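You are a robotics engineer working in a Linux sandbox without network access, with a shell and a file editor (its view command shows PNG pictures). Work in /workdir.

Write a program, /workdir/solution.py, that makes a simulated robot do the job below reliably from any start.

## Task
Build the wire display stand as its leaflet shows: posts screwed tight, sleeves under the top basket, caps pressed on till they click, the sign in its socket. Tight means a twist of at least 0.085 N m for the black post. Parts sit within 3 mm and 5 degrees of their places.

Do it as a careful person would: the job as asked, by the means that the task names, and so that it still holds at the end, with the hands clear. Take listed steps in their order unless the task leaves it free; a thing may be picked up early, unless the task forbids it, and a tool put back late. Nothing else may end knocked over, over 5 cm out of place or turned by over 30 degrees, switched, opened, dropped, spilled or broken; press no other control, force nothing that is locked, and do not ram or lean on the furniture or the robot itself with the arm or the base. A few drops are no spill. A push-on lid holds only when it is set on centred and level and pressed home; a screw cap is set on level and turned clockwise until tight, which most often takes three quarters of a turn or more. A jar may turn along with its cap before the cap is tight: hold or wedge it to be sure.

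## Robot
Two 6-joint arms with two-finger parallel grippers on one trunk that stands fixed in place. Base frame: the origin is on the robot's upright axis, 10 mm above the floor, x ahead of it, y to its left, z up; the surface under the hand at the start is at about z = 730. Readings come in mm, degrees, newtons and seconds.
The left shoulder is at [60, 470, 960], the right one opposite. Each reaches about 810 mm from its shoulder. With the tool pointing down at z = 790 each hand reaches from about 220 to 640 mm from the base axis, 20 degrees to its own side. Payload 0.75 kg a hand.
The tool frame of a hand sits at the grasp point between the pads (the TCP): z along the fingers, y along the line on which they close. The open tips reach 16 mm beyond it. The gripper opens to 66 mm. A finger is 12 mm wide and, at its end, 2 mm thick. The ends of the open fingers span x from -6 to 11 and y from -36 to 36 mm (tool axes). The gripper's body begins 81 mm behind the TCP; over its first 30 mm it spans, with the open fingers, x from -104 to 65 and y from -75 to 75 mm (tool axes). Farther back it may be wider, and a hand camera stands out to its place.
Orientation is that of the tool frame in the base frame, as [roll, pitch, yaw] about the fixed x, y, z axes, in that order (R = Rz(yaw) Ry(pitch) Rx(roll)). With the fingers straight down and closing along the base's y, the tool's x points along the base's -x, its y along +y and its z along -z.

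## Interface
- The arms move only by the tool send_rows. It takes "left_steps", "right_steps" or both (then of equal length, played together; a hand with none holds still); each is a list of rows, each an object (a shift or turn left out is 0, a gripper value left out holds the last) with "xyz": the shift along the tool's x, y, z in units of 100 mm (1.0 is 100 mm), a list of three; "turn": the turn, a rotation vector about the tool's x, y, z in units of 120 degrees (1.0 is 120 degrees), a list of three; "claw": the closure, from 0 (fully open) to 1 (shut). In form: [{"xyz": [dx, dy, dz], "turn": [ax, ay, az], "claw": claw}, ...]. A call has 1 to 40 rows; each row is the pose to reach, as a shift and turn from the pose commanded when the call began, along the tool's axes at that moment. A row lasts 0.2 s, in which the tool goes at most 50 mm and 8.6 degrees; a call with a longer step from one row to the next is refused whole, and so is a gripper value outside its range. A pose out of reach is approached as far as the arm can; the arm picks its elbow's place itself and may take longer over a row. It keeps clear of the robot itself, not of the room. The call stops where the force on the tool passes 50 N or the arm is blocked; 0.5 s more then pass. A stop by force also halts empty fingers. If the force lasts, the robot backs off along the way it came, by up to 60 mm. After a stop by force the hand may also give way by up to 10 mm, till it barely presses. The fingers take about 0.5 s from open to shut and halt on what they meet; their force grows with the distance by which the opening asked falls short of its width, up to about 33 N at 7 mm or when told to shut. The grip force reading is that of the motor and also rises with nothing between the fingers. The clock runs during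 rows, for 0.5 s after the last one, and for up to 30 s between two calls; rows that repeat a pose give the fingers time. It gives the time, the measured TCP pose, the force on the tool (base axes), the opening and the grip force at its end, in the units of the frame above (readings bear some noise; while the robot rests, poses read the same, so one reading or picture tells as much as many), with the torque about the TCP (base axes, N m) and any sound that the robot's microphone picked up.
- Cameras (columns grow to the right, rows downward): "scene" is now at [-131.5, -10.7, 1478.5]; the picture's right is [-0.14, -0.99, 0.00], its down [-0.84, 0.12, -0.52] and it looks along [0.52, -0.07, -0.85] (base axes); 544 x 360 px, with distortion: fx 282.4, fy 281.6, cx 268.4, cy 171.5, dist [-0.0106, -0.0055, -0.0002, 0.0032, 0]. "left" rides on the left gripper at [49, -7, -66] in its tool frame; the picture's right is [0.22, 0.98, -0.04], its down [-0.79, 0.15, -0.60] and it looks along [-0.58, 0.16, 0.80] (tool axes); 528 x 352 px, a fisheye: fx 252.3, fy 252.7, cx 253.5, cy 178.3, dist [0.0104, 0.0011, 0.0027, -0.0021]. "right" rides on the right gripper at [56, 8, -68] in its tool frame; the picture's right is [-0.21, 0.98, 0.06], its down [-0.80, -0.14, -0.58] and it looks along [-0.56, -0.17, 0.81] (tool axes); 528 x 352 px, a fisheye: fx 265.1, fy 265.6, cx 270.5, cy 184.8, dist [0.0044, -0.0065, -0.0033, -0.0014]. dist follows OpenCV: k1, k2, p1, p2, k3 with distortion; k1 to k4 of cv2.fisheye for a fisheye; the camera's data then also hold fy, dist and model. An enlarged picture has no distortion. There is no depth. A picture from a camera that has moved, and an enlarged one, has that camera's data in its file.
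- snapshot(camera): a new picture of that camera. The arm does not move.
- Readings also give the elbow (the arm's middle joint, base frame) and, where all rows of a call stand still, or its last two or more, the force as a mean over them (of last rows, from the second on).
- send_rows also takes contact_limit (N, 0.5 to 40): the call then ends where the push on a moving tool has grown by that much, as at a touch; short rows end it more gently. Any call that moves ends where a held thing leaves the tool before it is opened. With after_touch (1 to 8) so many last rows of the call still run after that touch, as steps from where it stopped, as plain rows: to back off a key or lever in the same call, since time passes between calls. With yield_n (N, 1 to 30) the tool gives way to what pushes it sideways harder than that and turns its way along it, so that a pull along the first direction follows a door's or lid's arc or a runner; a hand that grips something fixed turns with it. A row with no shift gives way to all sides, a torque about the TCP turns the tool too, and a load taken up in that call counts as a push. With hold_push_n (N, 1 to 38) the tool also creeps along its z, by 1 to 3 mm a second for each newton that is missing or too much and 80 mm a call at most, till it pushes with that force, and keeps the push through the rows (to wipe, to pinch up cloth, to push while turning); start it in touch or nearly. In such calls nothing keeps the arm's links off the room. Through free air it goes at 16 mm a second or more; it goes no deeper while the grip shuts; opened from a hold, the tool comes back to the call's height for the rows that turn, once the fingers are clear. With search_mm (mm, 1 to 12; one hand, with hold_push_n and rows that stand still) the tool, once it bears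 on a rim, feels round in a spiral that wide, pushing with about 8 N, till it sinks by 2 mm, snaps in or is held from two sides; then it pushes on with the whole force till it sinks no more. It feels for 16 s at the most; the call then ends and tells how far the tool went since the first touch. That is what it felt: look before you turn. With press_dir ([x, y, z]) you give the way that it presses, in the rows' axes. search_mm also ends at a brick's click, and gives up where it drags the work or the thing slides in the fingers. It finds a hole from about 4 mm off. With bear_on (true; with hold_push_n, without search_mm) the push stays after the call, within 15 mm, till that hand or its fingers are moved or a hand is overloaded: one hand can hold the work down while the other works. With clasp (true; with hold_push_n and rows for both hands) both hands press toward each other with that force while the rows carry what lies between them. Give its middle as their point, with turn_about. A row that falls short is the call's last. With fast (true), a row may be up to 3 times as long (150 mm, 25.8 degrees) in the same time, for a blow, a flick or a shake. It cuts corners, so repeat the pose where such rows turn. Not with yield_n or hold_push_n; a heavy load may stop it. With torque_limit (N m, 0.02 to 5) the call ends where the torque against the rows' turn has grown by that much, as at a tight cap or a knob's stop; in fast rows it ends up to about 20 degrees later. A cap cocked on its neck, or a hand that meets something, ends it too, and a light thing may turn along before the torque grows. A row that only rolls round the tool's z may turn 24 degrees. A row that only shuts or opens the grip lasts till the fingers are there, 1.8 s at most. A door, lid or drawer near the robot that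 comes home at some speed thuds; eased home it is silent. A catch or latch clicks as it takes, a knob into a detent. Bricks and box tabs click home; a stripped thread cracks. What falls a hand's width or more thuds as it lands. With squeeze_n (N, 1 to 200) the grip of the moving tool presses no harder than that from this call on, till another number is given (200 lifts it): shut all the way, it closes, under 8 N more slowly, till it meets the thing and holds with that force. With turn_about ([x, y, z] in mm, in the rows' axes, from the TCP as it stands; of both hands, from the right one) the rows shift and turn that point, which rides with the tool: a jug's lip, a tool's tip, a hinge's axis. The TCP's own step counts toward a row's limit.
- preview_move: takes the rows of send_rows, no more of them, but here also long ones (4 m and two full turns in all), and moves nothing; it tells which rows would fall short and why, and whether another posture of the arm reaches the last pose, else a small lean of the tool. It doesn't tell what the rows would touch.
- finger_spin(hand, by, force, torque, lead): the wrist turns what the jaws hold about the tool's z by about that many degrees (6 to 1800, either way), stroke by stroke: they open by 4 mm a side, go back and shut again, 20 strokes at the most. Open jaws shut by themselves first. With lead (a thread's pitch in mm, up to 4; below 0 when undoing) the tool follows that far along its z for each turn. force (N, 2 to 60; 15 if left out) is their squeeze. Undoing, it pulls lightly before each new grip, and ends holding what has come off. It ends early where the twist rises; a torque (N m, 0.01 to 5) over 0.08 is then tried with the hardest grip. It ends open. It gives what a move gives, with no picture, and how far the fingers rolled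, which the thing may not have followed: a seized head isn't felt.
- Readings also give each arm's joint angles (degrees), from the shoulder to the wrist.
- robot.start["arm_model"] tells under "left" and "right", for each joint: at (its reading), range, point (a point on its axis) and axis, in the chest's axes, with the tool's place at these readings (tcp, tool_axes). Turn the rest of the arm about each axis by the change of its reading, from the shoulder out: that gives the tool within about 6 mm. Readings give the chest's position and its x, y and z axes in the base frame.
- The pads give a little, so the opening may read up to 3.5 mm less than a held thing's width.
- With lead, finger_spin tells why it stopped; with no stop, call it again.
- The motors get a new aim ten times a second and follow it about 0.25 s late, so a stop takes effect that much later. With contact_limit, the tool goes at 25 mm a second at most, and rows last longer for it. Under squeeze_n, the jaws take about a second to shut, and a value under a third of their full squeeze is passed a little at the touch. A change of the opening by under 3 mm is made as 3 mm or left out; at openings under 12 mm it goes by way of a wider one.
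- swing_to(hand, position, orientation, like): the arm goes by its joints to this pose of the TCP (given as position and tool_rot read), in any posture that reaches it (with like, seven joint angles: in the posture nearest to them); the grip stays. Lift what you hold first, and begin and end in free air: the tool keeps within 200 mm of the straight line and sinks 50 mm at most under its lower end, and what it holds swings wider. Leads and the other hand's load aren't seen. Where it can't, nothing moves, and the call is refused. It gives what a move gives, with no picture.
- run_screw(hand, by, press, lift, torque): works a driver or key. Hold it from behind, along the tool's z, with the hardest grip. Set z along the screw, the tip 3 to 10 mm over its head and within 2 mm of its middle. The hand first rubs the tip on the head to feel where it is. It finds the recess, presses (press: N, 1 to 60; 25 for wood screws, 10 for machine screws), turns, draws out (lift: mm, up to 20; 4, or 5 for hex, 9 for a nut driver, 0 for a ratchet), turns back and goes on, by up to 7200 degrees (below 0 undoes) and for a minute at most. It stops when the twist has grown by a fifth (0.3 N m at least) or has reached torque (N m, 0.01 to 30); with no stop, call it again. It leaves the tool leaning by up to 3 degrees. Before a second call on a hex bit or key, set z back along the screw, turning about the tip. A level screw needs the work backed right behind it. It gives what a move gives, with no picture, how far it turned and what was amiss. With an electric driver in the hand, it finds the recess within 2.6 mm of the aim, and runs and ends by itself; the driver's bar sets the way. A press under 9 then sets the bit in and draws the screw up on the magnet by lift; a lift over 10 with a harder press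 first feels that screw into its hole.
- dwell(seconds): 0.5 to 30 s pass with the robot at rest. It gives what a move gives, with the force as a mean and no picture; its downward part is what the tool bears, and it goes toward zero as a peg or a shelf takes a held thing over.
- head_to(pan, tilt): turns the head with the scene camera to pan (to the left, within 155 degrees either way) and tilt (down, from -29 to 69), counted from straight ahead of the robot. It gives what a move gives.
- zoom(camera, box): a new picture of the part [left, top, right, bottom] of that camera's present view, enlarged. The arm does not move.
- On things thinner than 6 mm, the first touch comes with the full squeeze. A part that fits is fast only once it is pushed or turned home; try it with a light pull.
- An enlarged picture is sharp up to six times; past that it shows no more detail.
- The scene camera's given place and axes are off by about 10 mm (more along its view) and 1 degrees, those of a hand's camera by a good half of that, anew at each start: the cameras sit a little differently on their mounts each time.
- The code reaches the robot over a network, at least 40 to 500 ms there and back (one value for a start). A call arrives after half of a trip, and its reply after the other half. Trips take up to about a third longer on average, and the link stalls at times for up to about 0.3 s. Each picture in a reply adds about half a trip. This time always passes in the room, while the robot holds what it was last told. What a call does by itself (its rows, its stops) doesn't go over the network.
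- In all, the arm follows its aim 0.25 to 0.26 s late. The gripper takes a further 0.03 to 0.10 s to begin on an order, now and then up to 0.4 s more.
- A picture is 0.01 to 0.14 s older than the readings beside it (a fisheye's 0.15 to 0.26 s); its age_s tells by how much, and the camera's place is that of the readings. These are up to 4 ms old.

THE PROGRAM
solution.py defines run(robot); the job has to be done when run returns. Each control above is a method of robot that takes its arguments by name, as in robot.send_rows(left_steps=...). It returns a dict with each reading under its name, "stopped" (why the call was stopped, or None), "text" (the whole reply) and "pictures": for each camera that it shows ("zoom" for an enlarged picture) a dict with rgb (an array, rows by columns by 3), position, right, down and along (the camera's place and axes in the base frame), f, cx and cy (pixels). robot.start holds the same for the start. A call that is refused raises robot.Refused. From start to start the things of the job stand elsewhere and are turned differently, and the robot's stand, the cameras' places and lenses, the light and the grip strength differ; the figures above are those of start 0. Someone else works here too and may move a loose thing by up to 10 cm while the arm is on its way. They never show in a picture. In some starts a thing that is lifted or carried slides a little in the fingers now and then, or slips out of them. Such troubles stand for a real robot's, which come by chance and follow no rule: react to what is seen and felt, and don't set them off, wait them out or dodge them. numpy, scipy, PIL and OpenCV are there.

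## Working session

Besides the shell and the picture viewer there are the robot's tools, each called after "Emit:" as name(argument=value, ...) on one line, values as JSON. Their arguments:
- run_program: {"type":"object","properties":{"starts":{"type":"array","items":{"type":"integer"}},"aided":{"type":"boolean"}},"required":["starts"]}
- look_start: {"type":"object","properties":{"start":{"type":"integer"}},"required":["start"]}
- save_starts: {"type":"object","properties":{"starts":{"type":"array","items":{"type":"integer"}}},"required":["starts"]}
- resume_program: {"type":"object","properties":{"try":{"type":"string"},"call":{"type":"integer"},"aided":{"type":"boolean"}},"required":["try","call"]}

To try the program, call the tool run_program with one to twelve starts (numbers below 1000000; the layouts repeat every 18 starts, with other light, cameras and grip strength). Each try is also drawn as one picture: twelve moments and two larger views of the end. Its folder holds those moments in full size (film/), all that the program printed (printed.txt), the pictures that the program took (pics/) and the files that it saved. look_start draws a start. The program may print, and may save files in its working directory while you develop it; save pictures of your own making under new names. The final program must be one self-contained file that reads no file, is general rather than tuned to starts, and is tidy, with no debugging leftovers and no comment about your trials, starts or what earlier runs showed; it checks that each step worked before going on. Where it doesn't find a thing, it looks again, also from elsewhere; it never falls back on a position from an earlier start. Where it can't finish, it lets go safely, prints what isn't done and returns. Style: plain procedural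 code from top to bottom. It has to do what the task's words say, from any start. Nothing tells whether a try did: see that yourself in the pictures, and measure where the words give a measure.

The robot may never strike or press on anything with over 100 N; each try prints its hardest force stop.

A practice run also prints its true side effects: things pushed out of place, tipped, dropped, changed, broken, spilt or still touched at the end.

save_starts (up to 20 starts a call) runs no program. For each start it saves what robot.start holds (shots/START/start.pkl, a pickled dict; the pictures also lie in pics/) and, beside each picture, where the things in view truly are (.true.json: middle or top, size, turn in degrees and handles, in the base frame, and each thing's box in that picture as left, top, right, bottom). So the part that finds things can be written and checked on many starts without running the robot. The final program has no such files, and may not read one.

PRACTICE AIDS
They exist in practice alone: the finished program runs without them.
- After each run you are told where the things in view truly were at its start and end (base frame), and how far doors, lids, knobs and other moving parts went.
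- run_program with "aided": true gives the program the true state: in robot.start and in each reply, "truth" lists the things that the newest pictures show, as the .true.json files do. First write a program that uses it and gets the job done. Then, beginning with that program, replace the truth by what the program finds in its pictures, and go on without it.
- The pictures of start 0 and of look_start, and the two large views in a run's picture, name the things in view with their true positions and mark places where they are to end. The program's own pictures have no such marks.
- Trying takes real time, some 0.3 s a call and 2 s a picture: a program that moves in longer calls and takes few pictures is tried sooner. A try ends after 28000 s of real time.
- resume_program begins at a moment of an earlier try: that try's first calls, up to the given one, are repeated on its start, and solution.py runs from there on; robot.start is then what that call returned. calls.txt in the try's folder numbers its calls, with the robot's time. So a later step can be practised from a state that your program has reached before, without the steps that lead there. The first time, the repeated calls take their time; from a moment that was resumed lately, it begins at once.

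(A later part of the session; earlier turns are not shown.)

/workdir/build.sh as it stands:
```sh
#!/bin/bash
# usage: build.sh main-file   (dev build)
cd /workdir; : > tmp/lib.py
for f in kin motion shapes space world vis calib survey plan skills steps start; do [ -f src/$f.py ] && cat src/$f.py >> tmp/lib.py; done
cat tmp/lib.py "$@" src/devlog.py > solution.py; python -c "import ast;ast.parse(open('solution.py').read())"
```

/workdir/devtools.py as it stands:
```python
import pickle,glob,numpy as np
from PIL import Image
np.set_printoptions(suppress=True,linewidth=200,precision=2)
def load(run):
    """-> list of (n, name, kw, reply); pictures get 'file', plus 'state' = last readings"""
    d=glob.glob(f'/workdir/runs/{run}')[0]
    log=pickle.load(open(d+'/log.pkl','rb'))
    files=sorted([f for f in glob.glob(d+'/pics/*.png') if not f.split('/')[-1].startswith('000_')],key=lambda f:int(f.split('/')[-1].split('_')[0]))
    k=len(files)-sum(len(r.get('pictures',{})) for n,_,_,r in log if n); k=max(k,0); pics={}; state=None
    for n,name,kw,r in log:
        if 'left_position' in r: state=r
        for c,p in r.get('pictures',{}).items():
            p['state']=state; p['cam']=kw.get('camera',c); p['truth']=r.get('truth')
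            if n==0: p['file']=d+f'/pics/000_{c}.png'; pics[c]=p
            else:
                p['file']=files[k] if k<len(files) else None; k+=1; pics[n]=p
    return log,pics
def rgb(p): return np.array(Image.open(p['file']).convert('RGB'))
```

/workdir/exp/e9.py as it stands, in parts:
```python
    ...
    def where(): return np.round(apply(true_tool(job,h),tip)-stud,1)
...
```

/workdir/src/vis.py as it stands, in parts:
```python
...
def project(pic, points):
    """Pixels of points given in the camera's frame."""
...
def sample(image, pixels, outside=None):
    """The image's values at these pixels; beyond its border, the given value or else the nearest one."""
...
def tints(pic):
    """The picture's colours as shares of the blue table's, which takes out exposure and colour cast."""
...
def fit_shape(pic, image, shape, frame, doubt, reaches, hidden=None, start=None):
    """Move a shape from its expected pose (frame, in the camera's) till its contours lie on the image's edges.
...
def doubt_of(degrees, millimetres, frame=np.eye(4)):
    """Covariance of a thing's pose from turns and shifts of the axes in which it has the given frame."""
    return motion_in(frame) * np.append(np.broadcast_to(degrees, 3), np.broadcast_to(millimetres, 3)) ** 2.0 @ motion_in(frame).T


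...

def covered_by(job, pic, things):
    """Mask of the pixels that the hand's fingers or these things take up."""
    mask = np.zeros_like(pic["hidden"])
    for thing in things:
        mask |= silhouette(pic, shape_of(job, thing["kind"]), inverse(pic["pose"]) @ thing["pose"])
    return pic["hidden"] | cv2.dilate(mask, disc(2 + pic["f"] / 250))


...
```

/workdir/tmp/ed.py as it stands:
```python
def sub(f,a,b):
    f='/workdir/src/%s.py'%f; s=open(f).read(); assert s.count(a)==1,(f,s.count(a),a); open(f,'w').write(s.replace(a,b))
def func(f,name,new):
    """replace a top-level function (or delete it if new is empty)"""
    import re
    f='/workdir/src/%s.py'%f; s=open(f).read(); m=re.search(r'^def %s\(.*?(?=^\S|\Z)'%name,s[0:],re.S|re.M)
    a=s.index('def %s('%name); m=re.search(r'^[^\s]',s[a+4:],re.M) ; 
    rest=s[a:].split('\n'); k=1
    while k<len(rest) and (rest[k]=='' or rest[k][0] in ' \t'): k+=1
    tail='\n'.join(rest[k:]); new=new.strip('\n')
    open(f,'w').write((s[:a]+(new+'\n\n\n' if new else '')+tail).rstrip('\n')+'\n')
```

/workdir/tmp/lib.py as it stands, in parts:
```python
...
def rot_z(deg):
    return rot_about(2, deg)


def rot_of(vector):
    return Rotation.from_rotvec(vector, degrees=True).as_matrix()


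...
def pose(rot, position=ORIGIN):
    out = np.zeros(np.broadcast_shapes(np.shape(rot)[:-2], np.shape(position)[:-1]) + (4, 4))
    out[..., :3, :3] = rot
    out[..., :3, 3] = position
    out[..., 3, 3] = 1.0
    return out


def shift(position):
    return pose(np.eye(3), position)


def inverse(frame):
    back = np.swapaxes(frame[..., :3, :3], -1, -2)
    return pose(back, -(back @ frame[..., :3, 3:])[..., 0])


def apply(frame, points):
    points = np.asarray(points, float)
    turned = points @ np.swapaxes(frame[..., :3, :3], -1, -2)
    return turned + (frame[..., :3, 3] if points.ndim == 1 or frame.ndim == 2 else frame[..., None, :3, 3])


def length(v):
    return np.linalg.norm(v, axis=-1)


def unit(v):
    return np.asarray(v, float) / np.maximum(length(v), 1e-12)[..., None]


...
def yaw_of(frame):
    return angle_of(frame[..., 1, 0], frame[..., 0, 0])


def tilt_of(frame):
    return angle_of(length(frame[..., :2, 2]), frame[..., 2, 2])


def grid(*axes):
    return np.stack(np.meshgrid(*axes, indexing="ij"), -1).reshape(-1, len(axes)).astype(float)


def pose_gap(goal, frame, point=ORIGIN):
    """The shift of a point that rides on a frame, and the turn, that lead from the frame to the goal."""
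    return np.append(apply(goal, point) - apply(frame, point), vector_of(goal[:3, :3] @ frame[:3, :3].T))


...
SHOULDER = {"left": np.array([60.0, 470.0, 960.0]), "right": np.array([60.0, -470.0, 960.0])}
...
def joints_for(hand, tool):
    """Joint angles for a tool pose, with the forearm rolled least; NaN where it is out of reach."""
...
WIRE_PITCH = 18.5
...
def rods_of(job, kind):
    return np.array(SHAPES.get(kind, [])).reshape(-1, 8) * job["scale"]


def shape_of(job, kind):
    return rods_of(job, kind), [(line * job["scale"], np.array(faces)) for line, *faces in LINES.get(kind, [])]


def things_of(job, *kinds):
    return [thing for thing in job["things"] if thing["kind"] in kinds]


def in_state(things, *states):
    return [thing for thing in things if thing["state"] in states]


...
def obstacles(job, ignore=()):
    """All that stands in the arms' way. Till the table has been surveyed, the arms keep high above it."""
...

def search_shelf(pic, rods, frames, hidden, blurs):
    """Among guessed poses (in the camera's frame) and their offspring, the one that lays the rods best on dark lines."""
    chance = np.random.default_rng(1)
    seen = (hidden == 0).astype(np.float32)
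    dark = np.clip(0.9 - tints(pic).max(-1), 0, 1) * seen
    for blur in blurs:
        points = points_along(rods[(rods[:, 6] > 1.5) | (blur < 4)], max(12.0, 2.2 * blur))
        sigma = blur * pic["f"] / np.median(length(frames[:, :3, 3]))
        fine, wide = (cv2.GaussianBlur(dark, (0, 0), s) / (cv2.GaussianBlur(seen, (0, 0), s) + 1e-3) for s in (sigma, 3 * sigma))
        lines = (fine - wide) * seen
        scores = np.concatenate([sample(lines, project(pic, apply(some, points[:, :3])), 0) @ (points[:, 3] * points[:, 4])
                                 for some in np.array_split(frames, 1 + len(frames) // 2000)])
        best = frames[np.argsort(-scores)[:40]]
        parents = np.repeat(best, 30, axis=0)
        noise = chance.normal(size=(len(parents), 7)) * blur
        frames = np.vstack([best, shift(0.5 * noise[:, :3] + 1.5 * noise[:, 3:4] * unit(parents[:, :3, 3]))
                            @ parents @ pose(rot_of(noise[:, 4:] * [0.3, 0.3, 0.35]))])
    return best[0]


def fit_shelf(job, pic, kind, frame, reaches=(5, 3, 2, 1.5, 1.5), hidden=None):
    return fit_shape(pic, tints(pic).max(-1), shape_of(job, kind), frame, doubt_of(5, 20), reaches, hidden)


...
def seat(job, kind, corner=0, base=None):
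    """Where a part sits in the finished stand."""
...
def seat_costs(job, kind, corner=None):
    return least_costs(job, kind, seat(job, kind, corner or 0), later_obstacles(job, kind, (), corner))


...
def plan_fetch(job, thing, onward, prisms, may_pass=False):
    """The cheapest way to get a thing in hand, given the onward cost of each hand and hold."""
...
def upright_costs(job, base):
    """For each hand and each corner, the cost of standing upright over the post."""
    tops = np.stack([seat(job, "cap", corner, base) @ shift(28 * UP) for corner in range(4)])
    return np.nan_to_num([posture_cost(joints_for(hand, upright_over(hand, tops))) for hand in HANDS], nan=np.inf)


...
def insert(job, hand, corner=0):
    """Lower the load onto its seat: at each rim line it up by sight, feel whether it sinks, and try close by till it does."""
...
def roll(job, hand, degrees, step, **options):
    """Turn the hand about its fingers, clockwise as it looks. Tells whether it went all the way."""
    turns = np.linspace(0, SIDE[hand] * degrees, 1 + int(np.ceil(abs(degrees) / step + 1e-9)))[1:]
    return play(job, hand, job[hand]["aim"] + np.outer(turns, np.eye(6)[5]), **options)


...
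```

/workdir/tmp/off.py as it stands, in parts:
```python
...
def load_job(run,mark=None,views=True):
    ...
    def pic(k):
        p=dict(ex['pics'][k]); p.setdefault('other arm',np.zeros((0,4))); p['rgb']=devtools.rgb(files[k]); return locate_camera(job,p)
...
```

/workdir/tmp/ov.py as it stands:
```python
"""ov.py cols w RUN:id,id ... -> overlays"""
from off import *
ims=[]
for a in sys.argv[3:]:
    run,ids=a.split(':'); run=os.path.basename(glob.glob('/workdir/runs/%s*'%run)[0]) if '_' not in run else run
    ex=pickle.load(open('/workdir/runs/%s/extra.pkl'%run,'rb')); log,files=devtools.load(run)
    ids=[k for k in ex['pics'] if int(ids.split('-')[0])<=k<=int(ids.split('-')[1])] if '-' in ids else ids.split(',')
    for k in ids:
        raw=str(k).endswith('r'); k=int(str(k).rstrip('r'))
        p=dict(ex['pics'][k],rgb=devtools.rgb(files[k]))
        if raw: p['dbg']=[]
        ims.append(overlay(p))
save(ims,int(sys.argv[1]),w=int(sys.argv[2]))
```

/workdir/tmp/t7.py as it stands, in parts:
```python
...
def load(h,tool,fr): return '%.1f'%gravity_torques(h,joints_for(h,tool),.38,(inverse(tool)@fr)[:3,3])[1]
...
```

View /workdir/tmp/s.png

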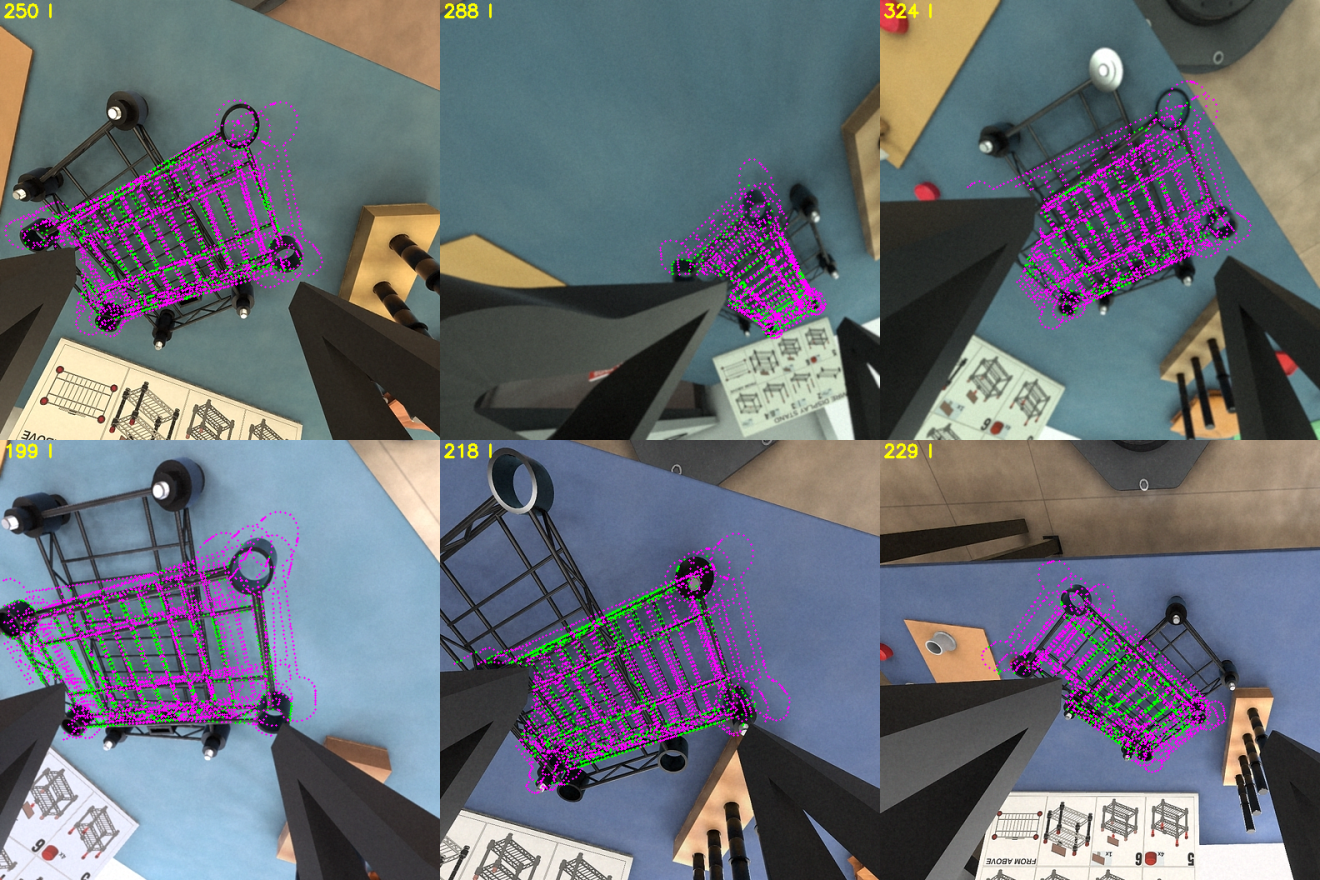

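```bash
cd /workdir/tmp && cat > e44.py <<'EOF'
from ed import *
sub('calib','''def search_shelf(pic, rods, frames, hidden, blurs):
    """Among guessed poses (in the camera's frame) and their offspring, the one that lays the rods best on dark lines."""''','''def search_shelf(pic, rods, frames, hidden, blurs, freedom=1.0):
    """Among guessed poses (in the camera's frame) and their offspring, the one that lays the rods best on dark lines.

    With little freedom, the offspring stay in the plane of their parents.
    """''')
sub('calib','''        noise = chance.normal(size=(len(parents), 7)) * blur
        frames = np.vstack([best, shift(0.5 * noise[:, :3] + 1.5 * noise[:, 3:4] * unit(parents[:, :3, 3]))
                            @ parents @ pose(rot_of(noise[:, 4:] * [0.3, 0.3, 0.35]))])''','''        noise = chance.normal(size=(len(parents), 7)) * blur * [1, 1, freedom, freedom, freedom, freedom, 1]
        frames = np.vstack([best, shift(1.5 * noise[:, 3:4] * unit(parents[:, :3, 3]))
                            @ parents @ pose(rot_of(noise[:, 4:] * [0.3, 0.3, 0.35]), 0.5 * noise[:, :3])])''')
sub('calib','''def fit_shelf(job, pic, kind, frame, reaches=(5, 3, 2, 1.5, 1.5), hidden=None):
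    return fit_shape(pic, tints(pic).max(-1), shape_of(job, kind), frame, doubt_of(5, 20), reaches, hidden)''','''def fit_shelf(job, pic, kind, frame, reaches=(5, 3, 2, 1.5, 1.5), hidden=None, freedom=1.0):
    doubt = doubt_of((5 * freedom, 5 * freedom, 5), (20, 20, 20 * freedom))
    return fit_shape(pic, tints(pic).max(-1), shape_of(job, kind), frame, doubt, reaches, hidden)''')
EOF
python e44.py; cd ..; ./build.sh >/dev/null; cd tmp; cat > s1.py <<'EOF'
from off import *
import re
part=int(sys.argv[1]); rng=np.random.default_rng(0); R={}
def tp(job,n,name,z):
    t=[t for k,_,_,r in job['log'] if k<=n for t in r.get('truth') or [] if t['name']==name][-1]
    return pose(rot_z(t['turn'] if 'turn' in t else t['yaw']),[*t['centre'][:2],z]),t['centre'][2]
for s in list(range(90,102))[part::2]:
    job=load_job('043_start%d'%s,'park',False)
    for l in open('../runs/043_start%d/notes.txt'%s):
        m=re.match(r'(\d+) shelf (base|basket) ([\d.]+)',l)
        if not m or int(m[1])>520 or int(m[1])<job['n']: continue
        n,kind=int(m[1]),m[2]; pic=job['pic'](n)
        T={'base':tp(job,n,'stand base',job['table'])[0],'basket':tp(job,n,'top basket',job['table']+41.2*job['scale'])[0]}
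        other='basket' if kind=='base' else 'base'
        def pert(f,mm,dg): return f@pose(rot_z(rng.normal()*dg),[*rng.normal(size=2)*mm,0])
        prior=pert(T[kind],12,6); job[other]['pose']=pert(T[other],*((8,4) if kind=='base' else (1,0.3)))
        x,y,turn=grid(*[np.arange(-48,49,8)]*2,np.arange(-36,37,6)).T
        g=inverse(pic['pose'])@pose(rot_z(yaw_of(prior)+turn),np.stack([x,y,0*x],-1)+prior[:3,3])
        out=[]
        for name,mask,blurs,fr,reaches in (('a',0,(6,5,4,3,2.5,2,1.5),0.1,(3,2,1.5,1.5)),('b',0,(6,5,4,3,2.5,2,1.5,1.0),0.15,(2,1.5,1.5)),('c',1,(6,5,4,3,2.5,2,1.5,1.0),0.15,(2,1.5,1.5)),('d',0,(4,3,2.5,2,1.5,1.0),0.15,(2,1.5,1.5))):
            hid=covered_by(job,pic,[job[other]]*mask)
            f=search_shelf(pic,rods_of(job,kind),g,hid,blurs,fr)
            fit=max((fit_shelf(job,pic,kind,f@shift([k*WIRE_PITCH*job['scale'],0,0]),reaches,pic['hidden'],fr) for k in (0,1,-1)),key=lambda f:f['share'])
            e=pose_gap(pic['pose']@fit['pose'],T[kind]); ok=length(e[:3])<7 and length(e[3:])<2.5
            R.setdefault(name,[]).append((ok,fit['share'])); out.append('%s%.2f'%('+' if ok else '-',fit['share']))
        if '-' in ''.join(out) or float(m[3])<.45: print(s,n,kind,m[3],*out,e)
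for k,v in R.items(): v=np.array(v); print(k,len(v),v[:,0].sum(),np.percentile(v[:,1],(0,10,50)))
EOF
python - <<'EOF'
import pickle
l=pickle.load(open('/workdir/runs/043_start91/log.pkl','rb'))
print([r['truth'][0] for n,_,_,r in l if n==250])
EOF
(python s1.py 0 > o0.txt 2>&1 & python s1.py 1 > o1.txt 2>&1; wait); cat o0.txt o1.txt | tr -s ' '
```

```text
[{'name': 'stand base', 'centre': [531.0, 55.0, 767.0], 'size': [241.0, 144.0, 65.0], 'yaw': -134.0, 'tilt': 0, 'foot_top_z': [735.0, 800.0]}]
90 374 basket 0.46 -0.35 -0.36 -0.33 -0.20 [ 5.74 7.08 -1.53 -0.18 0.09 -4.75]
90 396 basket 0.55 -0.34 -0.20 -0.30 -0.20 [21.21 14.17 3.38 -0.63 -0.61 -1.1 ]
90 423 basket 0.55 -0.18 -0.18 -0.19 -0.13 [12.47 11.14 -0.73 0.05 0.64 0.36]
90 475 basket 0.54 -0.14 -0.15 -0.16 -0.14 [ 5.06 -25.18 0.94 -0.05 0.23 8.91]
92 340 base 0.57 +0.57 -0.22 -0.22 +0.57 [ 3.82 -2.35 -0.22 0.03 -0.09 -0.35]
92 370 basket 0.30 -0.39 -0.40 -0.20 -0.16 [-3.74 19.08 1.43 -0.34 0.1 -5.38]
92 381 basket 0.55 +0.56 +0.51 +0.52 -0.32 [ 7.99 -2.02 1.35 0.02 -0.43 -1.09]
92 404 base 0.61 +0.61 +0.62 -0.27 +0.61 [ 4.05 -1.5 0.27 0.12 -0.04 -0.67]
92 409 basket 0.67 -0.37 +0.67 -0.31 +0.67 [ 3.82 -0.54 -0.87 0.5 -0.2 -0.44]
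94 199 basket 0.36 +0.35 -0.33 -0.36 -0.34 [-4.8 -1.14 -1.32 1.02 -1.48 2.14]
94 210 basket 0.37 -0.18 -0.17 -0.33 +0.70 [-3.52 2.31 0.42 -0.1 0.04 -0.14]
94 221 basket 0.43 -0.24 -0.24 -0.35 +0.44 [-2.73 0.04 -2.2 0.51 -1.09 1.68]
94 246 basket 0.70 -0.20 -0.21 -0.20 -0.30 [-12.87 8.29 0.17 0.08 0.06 0.37]
94 273 base 0.71 -0.31 -0.33 +0.41 -0.34 [-9.53 7.51 -0.37 -0.43 -0.52 0.12]
96 413 basket 0.61 +0.29 -0.25 +0.28 +0.28 [-1.58 -0.97 0.98 0.22 -0.02 -0.4 ]
98 279 base 0.74 -0.29 +0.33 +0.19 -0.27 [-14.87 -21.97 -0.43 -0.13 -0.56 -0.41]
98 284 basket 0.33 -0.30 +0.31 -0.32 -0.30 [ 9.78 -7.82 1.66 0.47 -0.4 -0.71]
98 295 basket 0.72 -0.29 -0.23 -0.38 -0.37 [-6.94 -8.87 0.45 -0.11 -0.41 -0.71]
98 317 basket 0.71 +0.34 -0.28 +0.30 -0.26 [11.23 -5.93 3.15 0.25 0.4 -0.09]
100 255 basket 0.68 -0.16 -0.12 -0.14 +0.69 [-2.24 0.31 1.12 0.08 0.25 0.33]
a 52 38.0 [0.14 0.2 0.64]
b 52 37.0 [0.12 0.2 0.6 ]
c 52 37.0 [0.14 0.2 0.56]
d 52 39.0 [0.13 0.26 0.63]
91 250 basket 0.37 +0.75 +0.75 -0.17 +0.75 [ 3.4 2.17 0.47 -0.03 -0.09 -0.27]
91 261 basket 0.74 -0.32 -0.22 -0.39 -0.34 [ 7.94 5.27 1.24 -0.86 0.92 -3.05]
91 344 basket 0.71 +0.34 -0.30 -0.30 -0.30 [14.26 -1.22 1.69 -0.32 -0.08 -1.3 ]
93 288 basket 0.26 -0.21 -0.21 -0.20 -0.20 [-3.5 9.31 -1.4 -0.17 -0.1 0.14]
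93 294 base 0.48 -0.24 -0.24 +0.22 +0.24 [-2.63 -5.58 1.84 -0.58 0.35 0.2 ]
93 299 basket 0.49 +0.42 +0.40 -0.26 +0.44 [-1.22 0.02 -1.4 0.42 -0.52 0.71]
93 324 basket 0.13 -0.15 -0.15 -0.15 +0.25 [-3.03 -3.55 1.48 0.29 -0.43 2.25]
93 330 base 0.46 +0.46 +0.46 -0.22 +0.46 [-1.53 -1.09 -0.08 -0.3 -0.16 0.34]
93 335 basket 0.20 -0.17 -0.16 -0.17 -0.15 [-0.48 10.07 0.26 -0.2 -0.73 -0.43]
93 353 base 0.47 +0.48 +0.46 -0.21 +0.48 [-1.12 -0.55 0.24 0.26 -0.07 0.54]
93 389 basket 0.48 -0.18 -0.17 -0.17 +0.38 [-3.16 -0.2 1.54 -0.01 -0.57 -0.3 ]
93 396 base 0.51 +0.51 +0.50 -0.26 +0.50 [-1.26 -0.55 0.2 -0.27 -0.12 -0.19]
93 401 basket 0.47 +0.45 +0.44 -0.17 +0.47 [-0.14 -0.2 -0.83 0.06 -0.41 -0.18]
93 421 base 0.45 +0.42 +0.42 -0.26 +0.41 [-1.1 -0.36 1.34 -0.12 0.98 1.07]
95 218 base 0.30 -0.30 -0.29 -0.25 +0.74 [ 0.45 -1.12 -0. 0.22 -0.27 -0.18]
95 229 basket 0.34 +0.28 +0.30 +0.29 +0.27 [-3.16 -4.98 -0.47 -0.16 0.07 0.3 ]
95 240 basket 0.36 -0.27 -0.29 -0.36 +0.35 [-3.4 -5.51 -0.82 -0.2 0.02 0.42]
95 251 basket 0.80 -0.28 +0.81 -0.28 +0.80 [ 0.5 -1.63 -0.35 -0.02 -0.25 0.52]
95 298 base 0.57 -0.34 +0.58 +0.79 +0.72 [ 1.19 -0.93 0.2 0.33 -0.37 0.16]
95 303 basket 0.75 +0.38 +0.29 +0.37 -0.29 [30.51 -4.58 -1.04 -0.64 -0.53 0.8 ]
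97 190 base 0.72 +0.72 +0.75 -0.17 +0.74 [ 0.37 2.77 -0.84 0.1 -0.32 0.63]
97 195 basket 0.77 +0.78 +0.54 -0.32 -0.39 [ 23.11 -16.4 0.5 -0.27 -0.21 0.32]
97 222 basket 0.55 +0.43 -0.33 -0.30 +0.43 [ 1.24 4.67 -1.99 1.13 -1.13 1.9 ]
97 251 basket 0.68 +0.68 +0.67 -0.19 +0.67 [ 0.23 1.48 -0.43 0.11 -0.25 0.8 ]
99 254 basket 0.81 +0.33 -0.28 +0.33 +0.31 [-5.63 -0.99 0.32 -0.33 -0.09 0.35]
99 274 base 0.68 +0.68 +0.68 -0.24 +0.67 [-2.23 1.07 -0.08 -0.17 -0.07 0.37]
99 279 basket 0.76 +0.45 +0.26 -0.29 -0.31 [28.53 0.07 -0.36 0.17 -0.2 -0.24]
99 307 basket 0.77 +0.31 +0.24 -0.30 -0.31 [30.13 -1.15 0.96 0.21 0.08 0.26]
101 220 basket 0.43 +0.32 +0.38 +0.40 +0.40 [ 0.87 -1.97 -1.24 0.73 -1.45 1.55]
101 248 basket 0.70 -0.30 -0.30 -0.30 -0.31 [10.88 -6.72 -0.18 0.47 0.13 -0.09]
a 57 46.0 [0.15 0.28 0.5 ]
b 57 45.0 [0.15 0.24 0.51]
c 57 33.0 [0.15 0.18 0.37]
d 57 48.0 [0.15 0.29 0.5 ]
```

```bash
cd /workdir/tmp && cat > e45.py <<'EOF'
from ed import *
sub('calib','''def search_shelf(pic, rods, frames, hidden, blurs, freedom=1.0):
    """Among guessed poses (in the camera's frame) and their offspring, the one that lays the rods best on dark lines.

    With little freedom, the offspring stay in the plane of their parents.
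    """''','''def search_shelf(pic, rods, frames, hidden, blurs):
    """Among guessed poses (in the camera's frame) and their offspring, the one that lays the rods best on dark lines."""''')
sub('calib','''        noise = chance.normal(size=(len(parents), 7)) * blur * [1, 1, freedom, freedom, freedom, freedom, 1]
        frames = np.vstack([best, shift(1.5 * noise[:, 3:4] * unit(parents[:, :3, 3]))
                            @ parents @ pose(rot_of(noise[:, 4:] * [0.3, 0.3, 0.35]), 0.5 * noise[:, :3])])''','''        noise = chance.normal(size=(len(parents), 7)) * blur
        frames = np.vstack([best, shift(0.5 * noise[:, :3] + 1.5 * noise[:, 3:4] * unit(parents[:, :3, 3]))
                            @ parents @ pose(rot_of(noise[:, 4:] * [0.3, 0.3, 0.35]))])''')
sub('vis','''def covered_by(job, pic, things):''','''def search_level(pic, rods, frame, reach, swing, hidden):
    """Poses in a frame's plane, within a reach and a swing of it, that lay a shelf's level wires on dark lines; the best first."""
    level, size, turns = rods[rods[:, 2] == rods[:, 5]], 135 + reach, np.arange(-swing, swing + 0.1, 0.75)
    cells = grid(*[np.arange(-size, size + 1)] * 2).reshape(2 * size + 1, -1, 2)
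    image = np.where(hidden, np.nan, tints(pic).max(-1))
    scores = np.zeros((len(turns), 2 * reach + 1, 2 * reach + 1), np.float32)
    for height in np.unique(level[:, 2]):
        plan = sample(image, project(pic, apply(frame, np.insert(cells, 2, height, axis=-1))), np.nan)
        for score, turn in zip(scores, turns):
            turned = cv2.warpAffine(plan, cv2.getRotationMatrix2D((size, size), -turn, 1.0), plan.shape)
            for axis in (0, 1):
                wires = level[(level[:, 2] == height) & (level[:, axis] != level[:, 3 + axis])]
                if len(wires):
                    dark = sum(np.tanh(np.nan_to_num(np.roll(turned, side, 1 - axis) - turned) / 0.2) for side in (3, -3))
                    sums = np.cumsum(dark, axis)
                    for sign, ends in ((-1, wires[:, :2]), (1, wires[:, 3:5])):
                        for i, j in np.round(ends).astype(int) + size - reach:
                            score += sign * sums[i:i + 2 * reach + 1, j:j + 2 * reach + 1]
    tops = np.argwhere(scores == ndimage.maximum_filter(scores, 5))
    turn, x, y = tops[np.argsort(-scores[tuple(tops.T)])[:4]].T
    return frame @ pose(rot_z(turns[turn])) @ shift(np.stack([x - reach, y - reach, 0 * x], -1))


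def covered_by(job, pic, things):''')
EOF
python e45.py; cd ..; ./build.sh >/dev/null; cd tmp; python - <<'EOF'
s=open('s1.py').read()
a=s.index("        x,y,turn=grid"); b=s.index("            e=pose_gap")
s=s[:a]+'''        out=[]; t0=time.time()
        g=search_level(pic,rods_of(job,kind),inverse(pic['pose'])@prior,48,27,pic['hidden']); dt=time.time()-t0
        for name,cnt,fr,reaches in (('a',1,0.15,(3,2,1.5,1.5)),('b',4,0.15,(3,2,1.5,1.5)),('c',4,0.3,(2,1.5,1.5,1.5))):
            fit=max((fit_shelf(job,pic,kind,f,reaches,pic['hidden'],fr) for f in g[:cnt]),key=lambda f:f['share'])
'''+s[b:].replace("*out,e)","*out,e,round(dt,1))")
open('s1.py','w').write(s)
EOF
(python s1.py 0 > o0.txt 2>&1 & python s1.py 1 > o1.txt 2>&1; wait); cat o0.txt o1.txt | tr -s ' ' | tail -30
```

```text
92 370 basket 0.30 +0.65 +0.65 +0.66 [ 3.94 -1.68 -0.5 0.33 -0.24 -0.57] 0.8
94 199 basket 0.36 +0.66 +0.66 +0.68 [-3.66 2.15 0.2 -0.25 -0. -0.1 ] 0.8
94 210 basket 0.37 +0.70 +0.70 +0.70 [-3.42 2.32 0.27 -0.12 -0.02 -0.15] 0.7
94 221 basket 0.43 +0.69 +0.69 +0.69 [-3.35 2.79 0.28 -0.12 -0.08 -0.1 ] 0.7
98 284 basket 0.33 +0.70 +0.70 +0.70 [ 1.52 0.56 0.63 -0.18 -0.35 -0.75] 0.8
a 52 52.0 [0.46 0.57 0.69]
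b 52 52.0 [0.46 0.57 0.69]
c 52 52.0 [0.45 0.56 0.69]
91 250 basket 0.37 +0.75 +0.75 +0.75 [ 3.39 2.17 0.51 -0.06 -0.03 -0.27] 0.8
93 288 basket 0.26 +0.40 +0.40 +0.41 [-1.39 0.24 -0.82 -0.27 -0.06 0.54] 0.7
93 324 basket 0.13 +0.50 +0.50 +0.50 [-1.93 -0.18 1.23 0.07 0.18 0.26] 0.8
93 335 basket 0.20 +0.47 +0.47 +0.47 [-0.78 -1.54 -1.38 -0.18 -0.2 0.34] 0.8
95 218 base 0.30 +0.74 +0.74 +0.74 [ 0.5 -1.12 -0.04 0.15 -0.21 -0.2 ] 0.9
95 229 basket 0.34 +0.78 +0.78 +0.78 [ 0.8 -1.68 -0.56 0.07 -0.33 0.53] 0.7
95 240 basket 0.36 +0.78 +0.78 +0.78 [ 0.57 -1.84 -0.44 0.13 -0.23 0.6 ] 0.7
101 220 basket 0.43 +0.71 +0.71 +0.71 [ 1.81 0.86 0.81 -0.24 0.32 -0.35] 0.7
a 57 57.0 [0.4 0.47 0.71]
b 57 57.0 [0.4 0.47 0.71]
c 57 57.0 [0.39 0.47 0.71]
```

```bash
cd /workdir && for s in 90 91; do echo == $s; grep -v '  fit' runs/043_start$s/notes.txt | grep -B7 -A2 -m1 -E 'TROUBLE.*(cap is not on|cannot reach)' | cut -c1-170| tr -s ' '; grep TROUBLE runs/043_start$s/notes.txt | tail -7 | cut -c1-120; done; cat tmp/tr.py
```

```text
== 90
1159 placed cap [ 1.19 -0.21 0.33]
1159 MARK on-cap0
1171 press 10 [-0.28 0.11 -1.58] [-2.7 -2.6 3.8] False
1172 press 16 [-0.28 0.01 -1.8 ] [-8.9 -9. 4. ] False
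1173 press 22 [-0.13 0.26 -2.68] [ 2.5 1.8 13.9] False
1174 heard: snap
1174 press 28 [-0.4 -0.23 -4.01] [ 2.2 1.5 19.4] True
1179 TROUBLE fit_part > press_home <run_path>.Trouble: the cap is not on its post
1191 shelf base 0.66 [-0.02 -0.81 2.41 0.32 0.58 -0.03]
1203 identify cap [0.94] [466. -87.1 920.83] 0.28
1179 TROUBLE fit_part > press_home <run_path>.Trouble: the cap is not on its post
1351 TROUBLE fit_part > fetch > take > take_hold > close_in > come_above > travel > route <run_path>.Trouble: the left a
1367 TROUBLE fit_part > fetch > take > take_hold > close_in > come_above > travel > route <run_path>.Trouble: the left a
1383 TROUBLE fit_part > fetch > take > take_hold > close_in > come_above > travel > route <run_path>.Trouble: the left a
1398 TROUBLE fit_part > fetch > take > take_hold > close_in > come_above > travel > route <run_path>.Trouble: the left a
1427 TROUBLE fit_part > insert > come_above > travel > route <run_path>.Trouble: the left arm finds no clear way
1433 TROUBLE recover > draw_back > park > travel > swing <run_path>.Trouble: the left arm was stopped on its way: stoppe
== 91
1080 close in cap [ 0.02 -0.03 0.47]
1081 grip right cap 20.40 [-0.12 -0. -0.45]
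1082 MARK has-cap0
1103 probe cap 0 [0.12 0.1 2.9 ] [ 0.58 -0.19 -5.92] [-5.8 -5.7 0. ]
1106 seen [ 0.69 -0.1 -6.19] [-0.53 0.55 -0.02]
1111 placed cap [ 0.31 -0.26 0.19]
1111 MARK on-cap0
1115 TROUBLE fit_part > press_home > come_above > pose_above <run_path>.Trouble: the right hand cannot reach far enough
1123 shelf base 0.64 [ 0.43 -0.19 0.09 -0.06 -0.08 0. ]
1134 identify cap [0.91] [460. -66.41 928.44] 0.15
857 TROUBLE fit_part > fetch > take > take_hold > close_in <run_path>.Trouble: the sleeve is not where it was
1115 TROUBLE fit_part > press_home > come_above > pose_above <run_path>.Trouble: the right hand cannot reach far enough
1135 TROUBLE fit_part > press_home > come_above > pose_above <run_path>.Trouble: the right hand cannot reach far enough
1156 TROUBLE fit_part > press_home > come_above > pose_above <run_path>.Trouble: the right hand cannot reach far enough
1175 TROUBLE fit_part > press_home > come_above > pose_above <run_path>.Trouble: the right hand cannot reach far enough
1194 TROUBLE fit_part > press_home > come_above > pose_above <run_path>.Trouble: the right hand cannot reach far enough
1214 TROUBLE fit_part > press_home > come_above > pose_above <run_path>.Trouble: the right hand cannot reach far enough
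"""tr.py RUN a b name... : changes in the true places"""
import sys,pickle,numpy as np
log=pickle.load(open('/workdir/runs/%s/log.pkl'%sys.argv[1],'rb')); a,b=int(sys.argv[2]),int(sys.argv[3]); seen=set()
for n,name,kw,r in log:
    for t in r.get('truth') or []:
        if 'centre' in t and any(w in t['name'] for w in sys.argv[4:]):
            key=(t['name'],*t['centre'],t.get('turn',t.get('yaw')))
            if key not in seen and a<=n<=b: print(n,*key, t.get('size') if '-s' in sys.argv else '')
            seen.add(key)
```

```bash
cd /workdir/tmp && cat > q1.py <<'EOF'
from off import *
job=load_job('043_start91','on-cap0',False)
print(job['work'][:3,3],job['base']['pose'][:3,3],upright_costs(job,job['base']['pose']), tilt_of(job['base']['pose']))
for m in ('base','post2','sleeve2','basket0'):
    j=load_job('043_start91',m,False); print(m,j['work'][:3,3],yaw_of(j['work']),upright_costs(j,j['work']).min(0), length(seat(j,'cap',0)[:2,3]-SHOULDER['right'][:2]))
job=load_job('043_start90','cap1',False)
cap=in_state(things_of(job,'cap'),'loose')[0]
plan=plan_fetch(job,cap,seat_costs(job,'cap',2),obstacles(job,[cap])); print(plan['cost'],plan['hand'],joints_for('left',plan['tool']),cap['pose'][:3,3])
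for n,name,kw,r in job['log']:
    if 1335<=n<=1353 or 1415<=n<=1436:
        if name not in('dwell','zoom'): print(n,name,kw.get('hand',[k for k in kw if 'steps' in k]),r.get('left_position'),r.get('left_joint angles'),r.get('right_position'),r.get('refused',''))
EOF
python q1.py | tr -s ' '; grep -E '^117[89] ' ../runs/043_start90/notes.txt; python ov.py 3 400 043_start90:1179 043_start91:857 043_start92:180
```

```text
[422.05 49.51 735.45] [422.05 49.51 735.45] [[ inf 0. 0. inf]
 [1.21 inf inf 0. ]] 0.1234433566799611
base [419.75 49.02 735.44] -99.8493035251454 [1.28 0. 0. 0. ] 567.8326004471569
post2 [422.47 49.48 735.55] -100.91597512901322 [1.48 0.01 0. 0. ] 568.3568730575844
sleeve2 [421.3 49.25 735.03] -100.9270202537089 [1.21 0. 0. 0. ] 567.2873858584851
basket0 [422.21 50.41 735.78] -100.86585894083036 [1.41 0. 0. 0. ] 568.4945821703494
1.446995442510668 left [ 56.32 43.23 86.35 12.31 42.34 -52.21] [319.07 29.88 731.84]
1335 send_rows ['left_steps'] [495.0, 120.4, 992.4] [38.5, 40.8, 0.0, 41.0, 0.8, 92.5, -4.7] [299.5, -334.1, 1013.6] 
1336 swing_to left [498.8, 119.0, 968.1] [38.5, 53.3, 0.0, 21.9, 0.4, 106.0, -3.2] [299.5, -334.1, 1013.6] 
1339 send_rows ['left_steps'] [498.6, 119.2, 974.8] [38.5, 53.6, 0.0, 20.2, 0.4, 107.2, -3.1] [299.5, -334.1, 1013.6] 
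1340 send_rows ['left_steps'] [500.6, 117.6, 963.2] [38.5, 51.5, 0.0, 26.3, 0.4, 102.4, -3.5] [299.5, -334.1, 1013.6] 
1341 send_rows ['left_steps'] [498.8, 118.7, 957.7] [38.5, 52.4, 0.0, 25.8, 0.4, 103.3, -3.5] [299.5, -334.1, 1013.6] 
1342 send_rows ['left_steps'] [499.0, 117.5, 960.0] [38.6, 52.6, 0.0, 24.9, 0.4, 103.8, -3.4] [299.5, -334.1, 1013.6] 
1343 send_rows ['left_steps'] [499.3, 117.1, 955.8] [38.6, 50.5, 0.0, 29.8, 0.4, 100.2, -3.4] [299.5, -334.1, 1013.6] 
1344 send_rows ['left_steps'] [498.8, 117.4, 954.3] [38.6, 50.2, 0.0, 30.6, 0.4, 99.7, -3.4] [299.5, -334.1, 1013.6] 
1345 send_rows ['left_steps'] [499.0, 117.4, 953.1] [38.6, 50.6, 0.0, 30.2, 0.4, 100.0, -3.4] [299.5, -334.1, 1013.6] 
1346 send_rows ['left_steps'] [499.1, 117.7, 957.6] [38.6, 50.4, 0.0, 29.6, 0.4, 100.5, -3.4] [299.5, -334.1, 1013.6] 
1347 send_rows ['left_steps'] [497.9, 118.6, 969.5] [38.6, 51.4, 0.0, 25.4, 0.4, 103.9, -3.4] [299.5, -334.1, 1013.6] 
1348 send_rows ['left_steps'] [497.8, 118.6, 970.4] [38.6, 51.4, 0.0, 25.2, 0.4, 104.0, -3.4] [299.5, -334.1, 1013.6] 
1351 send_rows ['left_steps'] [497.6, 119.0, 971.2] [38.6, 51.5, 0.0, 24.9, 0.4, 104.3, -3.4] [299.5, -334.1, 1013.6] 
1352 send_rows ['left_steps'] [492.8, 133.3, 997.9] [37.7, 42.4, 0.0, 36.8, 0.4, 98.8, -3.3] [299.5, -334.1, 1013.6] 
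1353 swing_to left [302.0, 327.7, 1016.8] [30.3, -29.8, 0.0, 129.6, 0.3, 55.9, -3.6] [299.5, -334.2, 1013.6] 
1415 swing_to left [262.3, 63.9, 798.4] [60.4, 38.7, 0.0, 84.1, 7.6, 67.0, -71.3] [299.3, -334.3, 1013.5] 
1416 swing_to left [293.6, -4.8, 767.3] [60.4, 46.0, 0.0, 76.6, 11.2, 52.6, -60.2] [299.3, -334.3, 1013.5] 
1417 swing_to left [313.0, 25.9, 771.0] [60.0, 46.1, 0.0, 74.9, 1.0, 60.0, -54.8] [299.3, -334.3, 1013.5] 
1420 send_rows ['left_steps'] [315.9, 24.2, 773.2] [60.0, 46.1, 0.0, 74.5, 0.5, 60.0, -54.2] [299.3, -334.3, 1013.5] 
1423 send_rows ['left_steps'] [315.2, 24.3, 752.4] [60.0, 48.3, 0.0, 74.6, 0.6, 57.7, -54.9] [299.3, -334.3, 1013.5] 
1424 send_rows ['left_steps'] [315.4, 24.4, 752.4] [60.0, 48.3, 0.0, 74.6, 0.5, 57.6, -55.0] [299.3, -334.4, 1013.5] 
1425 send_rows ['left_steps'] [315.5, 24.7, 773.7] [60.0, 45.9, 0.0, 74.6, 0.5, 60.2, -55.1] [299.3, -334.4, 1013.5] 
1428 send_rows ['left_steps'] [315.6, 24.7, 773.8] [60.0, 45.9, 0.0, 74.6, 0.5, 60.2, -55.1] [299.3, -334.4, 1013.5] 
1429 send_rows ['left_steps'] [315.2, 25.7, 794.0] [59.9, 43.9, 0.0, 74.2, 0.5, 62.9, -55.1] [299.3, -334.4, 1013.5] 
1430 send_rows ['left_steps'] [313.3, 30.2, 805.7] [59.9, 42.7, 0.0, 73.9, 0.5, 65.6, -55.1] [299.3, -334.4, 1013.5] 
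1431 send_rows ['left_steps'] [311.4, 34.8, 816.9] [59.8, 41.8, 0.0, 73.3, 0.5, 68.7, -55.2] [299.3, -334.4, 1013.5] 
1432 send_rows ['left_steps'] [308.6, 39.7, 827.1] [59.8, 41.1, 0.0, 72.8, 0.5, 71.7, -55.4] [299.3, -334.4, 1013.5] 
1433 swing_to left [308.9, 70.7, 809.5] [56.8, 40.5, 0.0, 77.9, 3.0, 71.2, -50.7] [300.3, -334.2, 1013.7] 
1434 send_rows ['left_steps'] [309.0, 67.2, 812.3] [57.2, 40.5, 0.0, 77.3, 2.8, 71.5, -50.9] [300.2, -334.4, 1013.7] 
1435 send_rows ['left_steps'] [308.7, 64.5, 833.3] [57.5, 38.9, 0.0, 75.8, 2.4, 74.4, -51.0] [300.2, -334.4, 1013.7] 
1436 send_rows ['left_steps'] [308.6, 61.8, 854.3] [57.8, 37.7, 0.0, 73.8, 2.0, 77.8, -51.0] [300.2, -334.4, 1013.7] 
1179   fit 1179 cap 0.29 26 [-0.1   9.2   0.35] [12.22  2.17 -2.47]
1179   fit 1179 base 0.74 493 [ 0.42  0.01 -1.22] [12.75  4.68 -0.3 ]
1179 TROUBLE fit_part > press_home <run_path>.Trouble: the cap is not on its post
```

View /workdir/tmp/s.png

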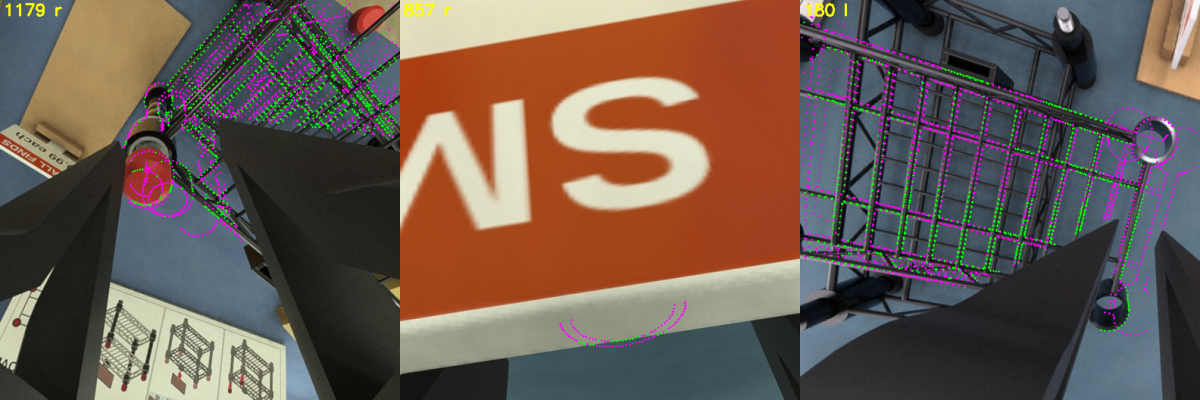

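```bash
cd /workdir/tmp && cat > tr2.py <<'EOF'
"""tr2.py RUN a thr name... : jumps in the true places of single things, with the mark before"""
import sys,pickle,numpy as np
d='/workdir/runs/%s/'%sys.argv[1]; log=pickle.load(open(d+'log.pkl','rb')); a,thr=int(sys.argv[2]),float(sys.argv[3]); last={}
marks=[(int(l.split()[0]),l.split()[2]) for l in open(d+'notes.txt') if ' MARK ' in l]
if a<0: a=dict((m,n) for n,m in marks).get('base',0)
for n,name,kw,r in log:
    for t in r.get('truth') or []:
        if 'centre' in t and any(w in t['name'] for w in sys.argv[4:]):
            v=np.array([*t['centre'],t.get('yaw',0)*2,t.get('tilt',0)]); k=t['name']
            if k in last and n>=a and np.linalg.norm(v-last[k][1])>thr: print(last[k][0],n,[m for j,m in [(0,'')]+marks if j<n][-1],k[-6:],((v-last[k][1])*[1,1,1,.5,1]).astype(int).tolist(),v[:2].astype(int))
            last[k]=(n,v)
EOF
for s in 90 91 92 93 94 95 96 97 98 99 100 101; do echo == $s; python tr2.py 043_start$s -1 4.5 base; python tr2.py 043_start$s 0 4.5 board holder; done
```

```text
== 90
1175 1176 on-cap0 d base [-2, -6, 0, -3, 0] [419  30]
1176 1177 on-cap0 d base [4, -8, 0, 1, 0] [423  22]
1430 1431 has-cap2 d base [-11, 3, 5, -2, 4] [411  26]
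1431 1432 has-cap2 d base [-13, 4, 6, -1, 5] [398  30]
1432 1433 has-cap2 d base [75, 45, -12, -3, -10] [473  75]
252 253 park  board [-4, 2, 0, -1, 0] [ 497 -158]
278 279 park  board [-44, 2, 0, -1, 0] [ 452 -156]
325 326 park  board [43, -2, 0, 0, 0] [ 494 -158]
== 91
== 92
268 269 park  board [-40, -9, 0, 0, 0] [431 -67]
317 318 park  board [37, 7, 0, 0, 0] [467 -59]
== 93
== 94
== 95
== 96
1443 1444 has-sign0 d base [-76, 112, 1, -29, 8] [343 190]
1444 1445 has-sign0 d base [-7, 5, -1, 2, 11] [336 195]
227 228 park  board [-40, 7, 0, 0, 0] [ 461 -132]
266 267 park  board [39, -8, 0, 0, 0] [ 499 -140]
1440 1441 cap2  board [0, 1, 58, 0, 1] [ 500 -139]
1443 1444 has-sign0  board [-93, 204, 127, -8, 12] [407  65]
1444 1445 has-sign0  board [20, -7, -157, -7, 3] [427  58]
== 97
== 98
1407 1408 basket0 d base [-1, 11, 0, 2, 0] [ 422 -244]
1625 1626 basket0 d base [-24, 26, 1, -12, 14] [ 398 -218]
269 270 uncover  board [-145, -54, 0, 15, 0] [ 334 -365]
270 271 uncover  board [-42, -15, 0, 4, 0] [ 292 -380]
305 306 uncover  board [-5, -13, 0, -4, 0] [ 285 -394]
1625 1626 basket0  board [-3, -3, 0, 2, 0] [ 283 -397]
== 99
782 783 has-sleeve3 d base [6, 7, 0, 0, 0] [388  62]
== 100
1256 1257 cap2  board [5, 1, 0, 0, 0] [ 502 -223]
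== 101
```

```bash
cd /workdir/tmp && for s in 92 93 94 95 96 97 100 101; do echo == $s; sed -n '/MARK cap2/,/MARK has-sign0\|TROUBLE/p' ../runs/043_start$s/notes.txt | tail -n+2 | cut -c1-130 | tr -s ' '; done
```

```text
== 92
1361 fit 1361 sign 0.87 343 [0.46 0.55 0.43] [-1.26 1.81 0.02]
1361 fetch sign 0 left 8.04 43.67
1370 fit 1370 sign 1.00 296 [-3.57 -0.66 -0.27] [ 0.81 -6.05 0.05]
1373 fit 1373 sign 0.81 265 [ 0.26 -0.56 -0.01] [ 0.53 0.14 -0.33]
1375 close in sign [ 0.03 -0.36 0.27]
1376 grip left sign 2.70 [0.44 0. 0.05]
1377 MARK has-sign0
== 93
1419 fit 1419 sign 0.89 373 [-2.57 0.39 -0.32] [-1.87 0.65 -2.06]
1419 fetch sign 0 right 3.01 32.38
1423 fit 1423 sign 1.00 434 [ 2.18 0.25 -0.24] [-0.09 2.15 -1.03]
1426 fit 1426 sign 0.90 347 [-2.5 0.16 0.01] [-0.7 -3.15 -0.06]
1427 close in sign [-0.5 0.14 -1.13]
1428 grip right sign 2.80 [0.54 0. 1.02]
1429 MARK has-sign0
== 94
1246 fit 1246 sign 0.71 320 [-1.86 0.21 0.66] [-0.06 0.4 -0.76]
1246 fetch sign 0 right 2.86 32.23
1251 fit 1251 sign 1.00 477 [2.9 0.76 0.08] [-1.5 3.09 -1.17]
1254 fit 1254 sign 0.92 378 [-3.43 -0.03 -0.04] [-0.58 -4.27 -0.03]
1255 close in sign [-0.7 0.63 -0.34]
1256 grip right sign 2.60 [-0.31 0. 0.63]
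1257 MARK has-sign0
== 95
1274 fit 1274 sign 0.70 260 [-1.89 0.15 1.89] [-0.47 1.5 -1.65]
1274 fetch sign 0 right 3.66 32.00
1278 fit 1278 sign 0.95 390 [-0.67 0.81 0.24] [-2.12 0.01 -2.03]
1281 fit 1281 sign 0.92 329 [0.01 0.06 0.05] [ 0.31 0.13 -0.02]
1282 close in sign [ 1.03 -0.24 1.47]
1283 grip right sign 2.70 [-0.75 -0. -1.31]
1284 MARK has-sign0
== 96
1431 fit 1431 sign 0.71 290 [ 0.34 -0.38 0.25] [2.17 0.97 0.66]
1431 fetch sign 0 right 3.23 36.40
1435 fit 1435 sign 0.99 500 [ 1.54 0.25 -0.19] [-2.29 1.49 -0.93]
1438 fit 1438 sign 0.91 437 [-1.87 -0.22 -0.05] [-0.82 -2.19 0.29]
1439 close in sign [-0.77 0.07 -0.68]
1440 grip right sign 2.50 [0.52 0. 0.53]
1441 MARK has-sign0
== 97
1242 fit 1242 sign 0.00 60 [2.26 3.99 1.23] [-3.66 -7.66 -0.84]
1242 TROUBLE fit_part > fetch <run_path>.Trouble: the sign is not where it was
== 100
1245 fit 1245 sign 0.95 393 [-2.3 0.12 0.47] [-1.55 -2.13 0.14]
1245 fetch sign 0 right 3.02 32.20
1249 fit 1249 sign 0.95 469 [-0.46 0.19 -0.09] [-2.49 0.23 -0.9 ]
1252 fit 1252 sign 0.89 391 [-0.04 -0.19 0.03] [0.06 0.25 0.34]
1256 close in sign [-0.79 -0.16 0.06]
1257 grip right sign 2.80 [ 0.01 0. -0.05]
1258 MARK has-sign0
== 101
1218 fit 1218 sign 0.87 328 [-1.58 0.34 -1.36] [-0.38 0.99 -0.86]
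1218 fetch sign 0 right 2.04 28.34
1222 fit 1222 sign 1.00 436 [ 2.05 0.58 -0.06] [-0.9 2.3 -0.98]
1225 fit 1225 sign 0.91 362 [-3.07 -0.17 -0.01] [-0.24 -3.55 -0.13]
1226 close in sign [-0.11 0.25 -0.18]
1227 grip right sign 2.50 [-0.14 0. 0.28]
1228 MARK has-sign0
```

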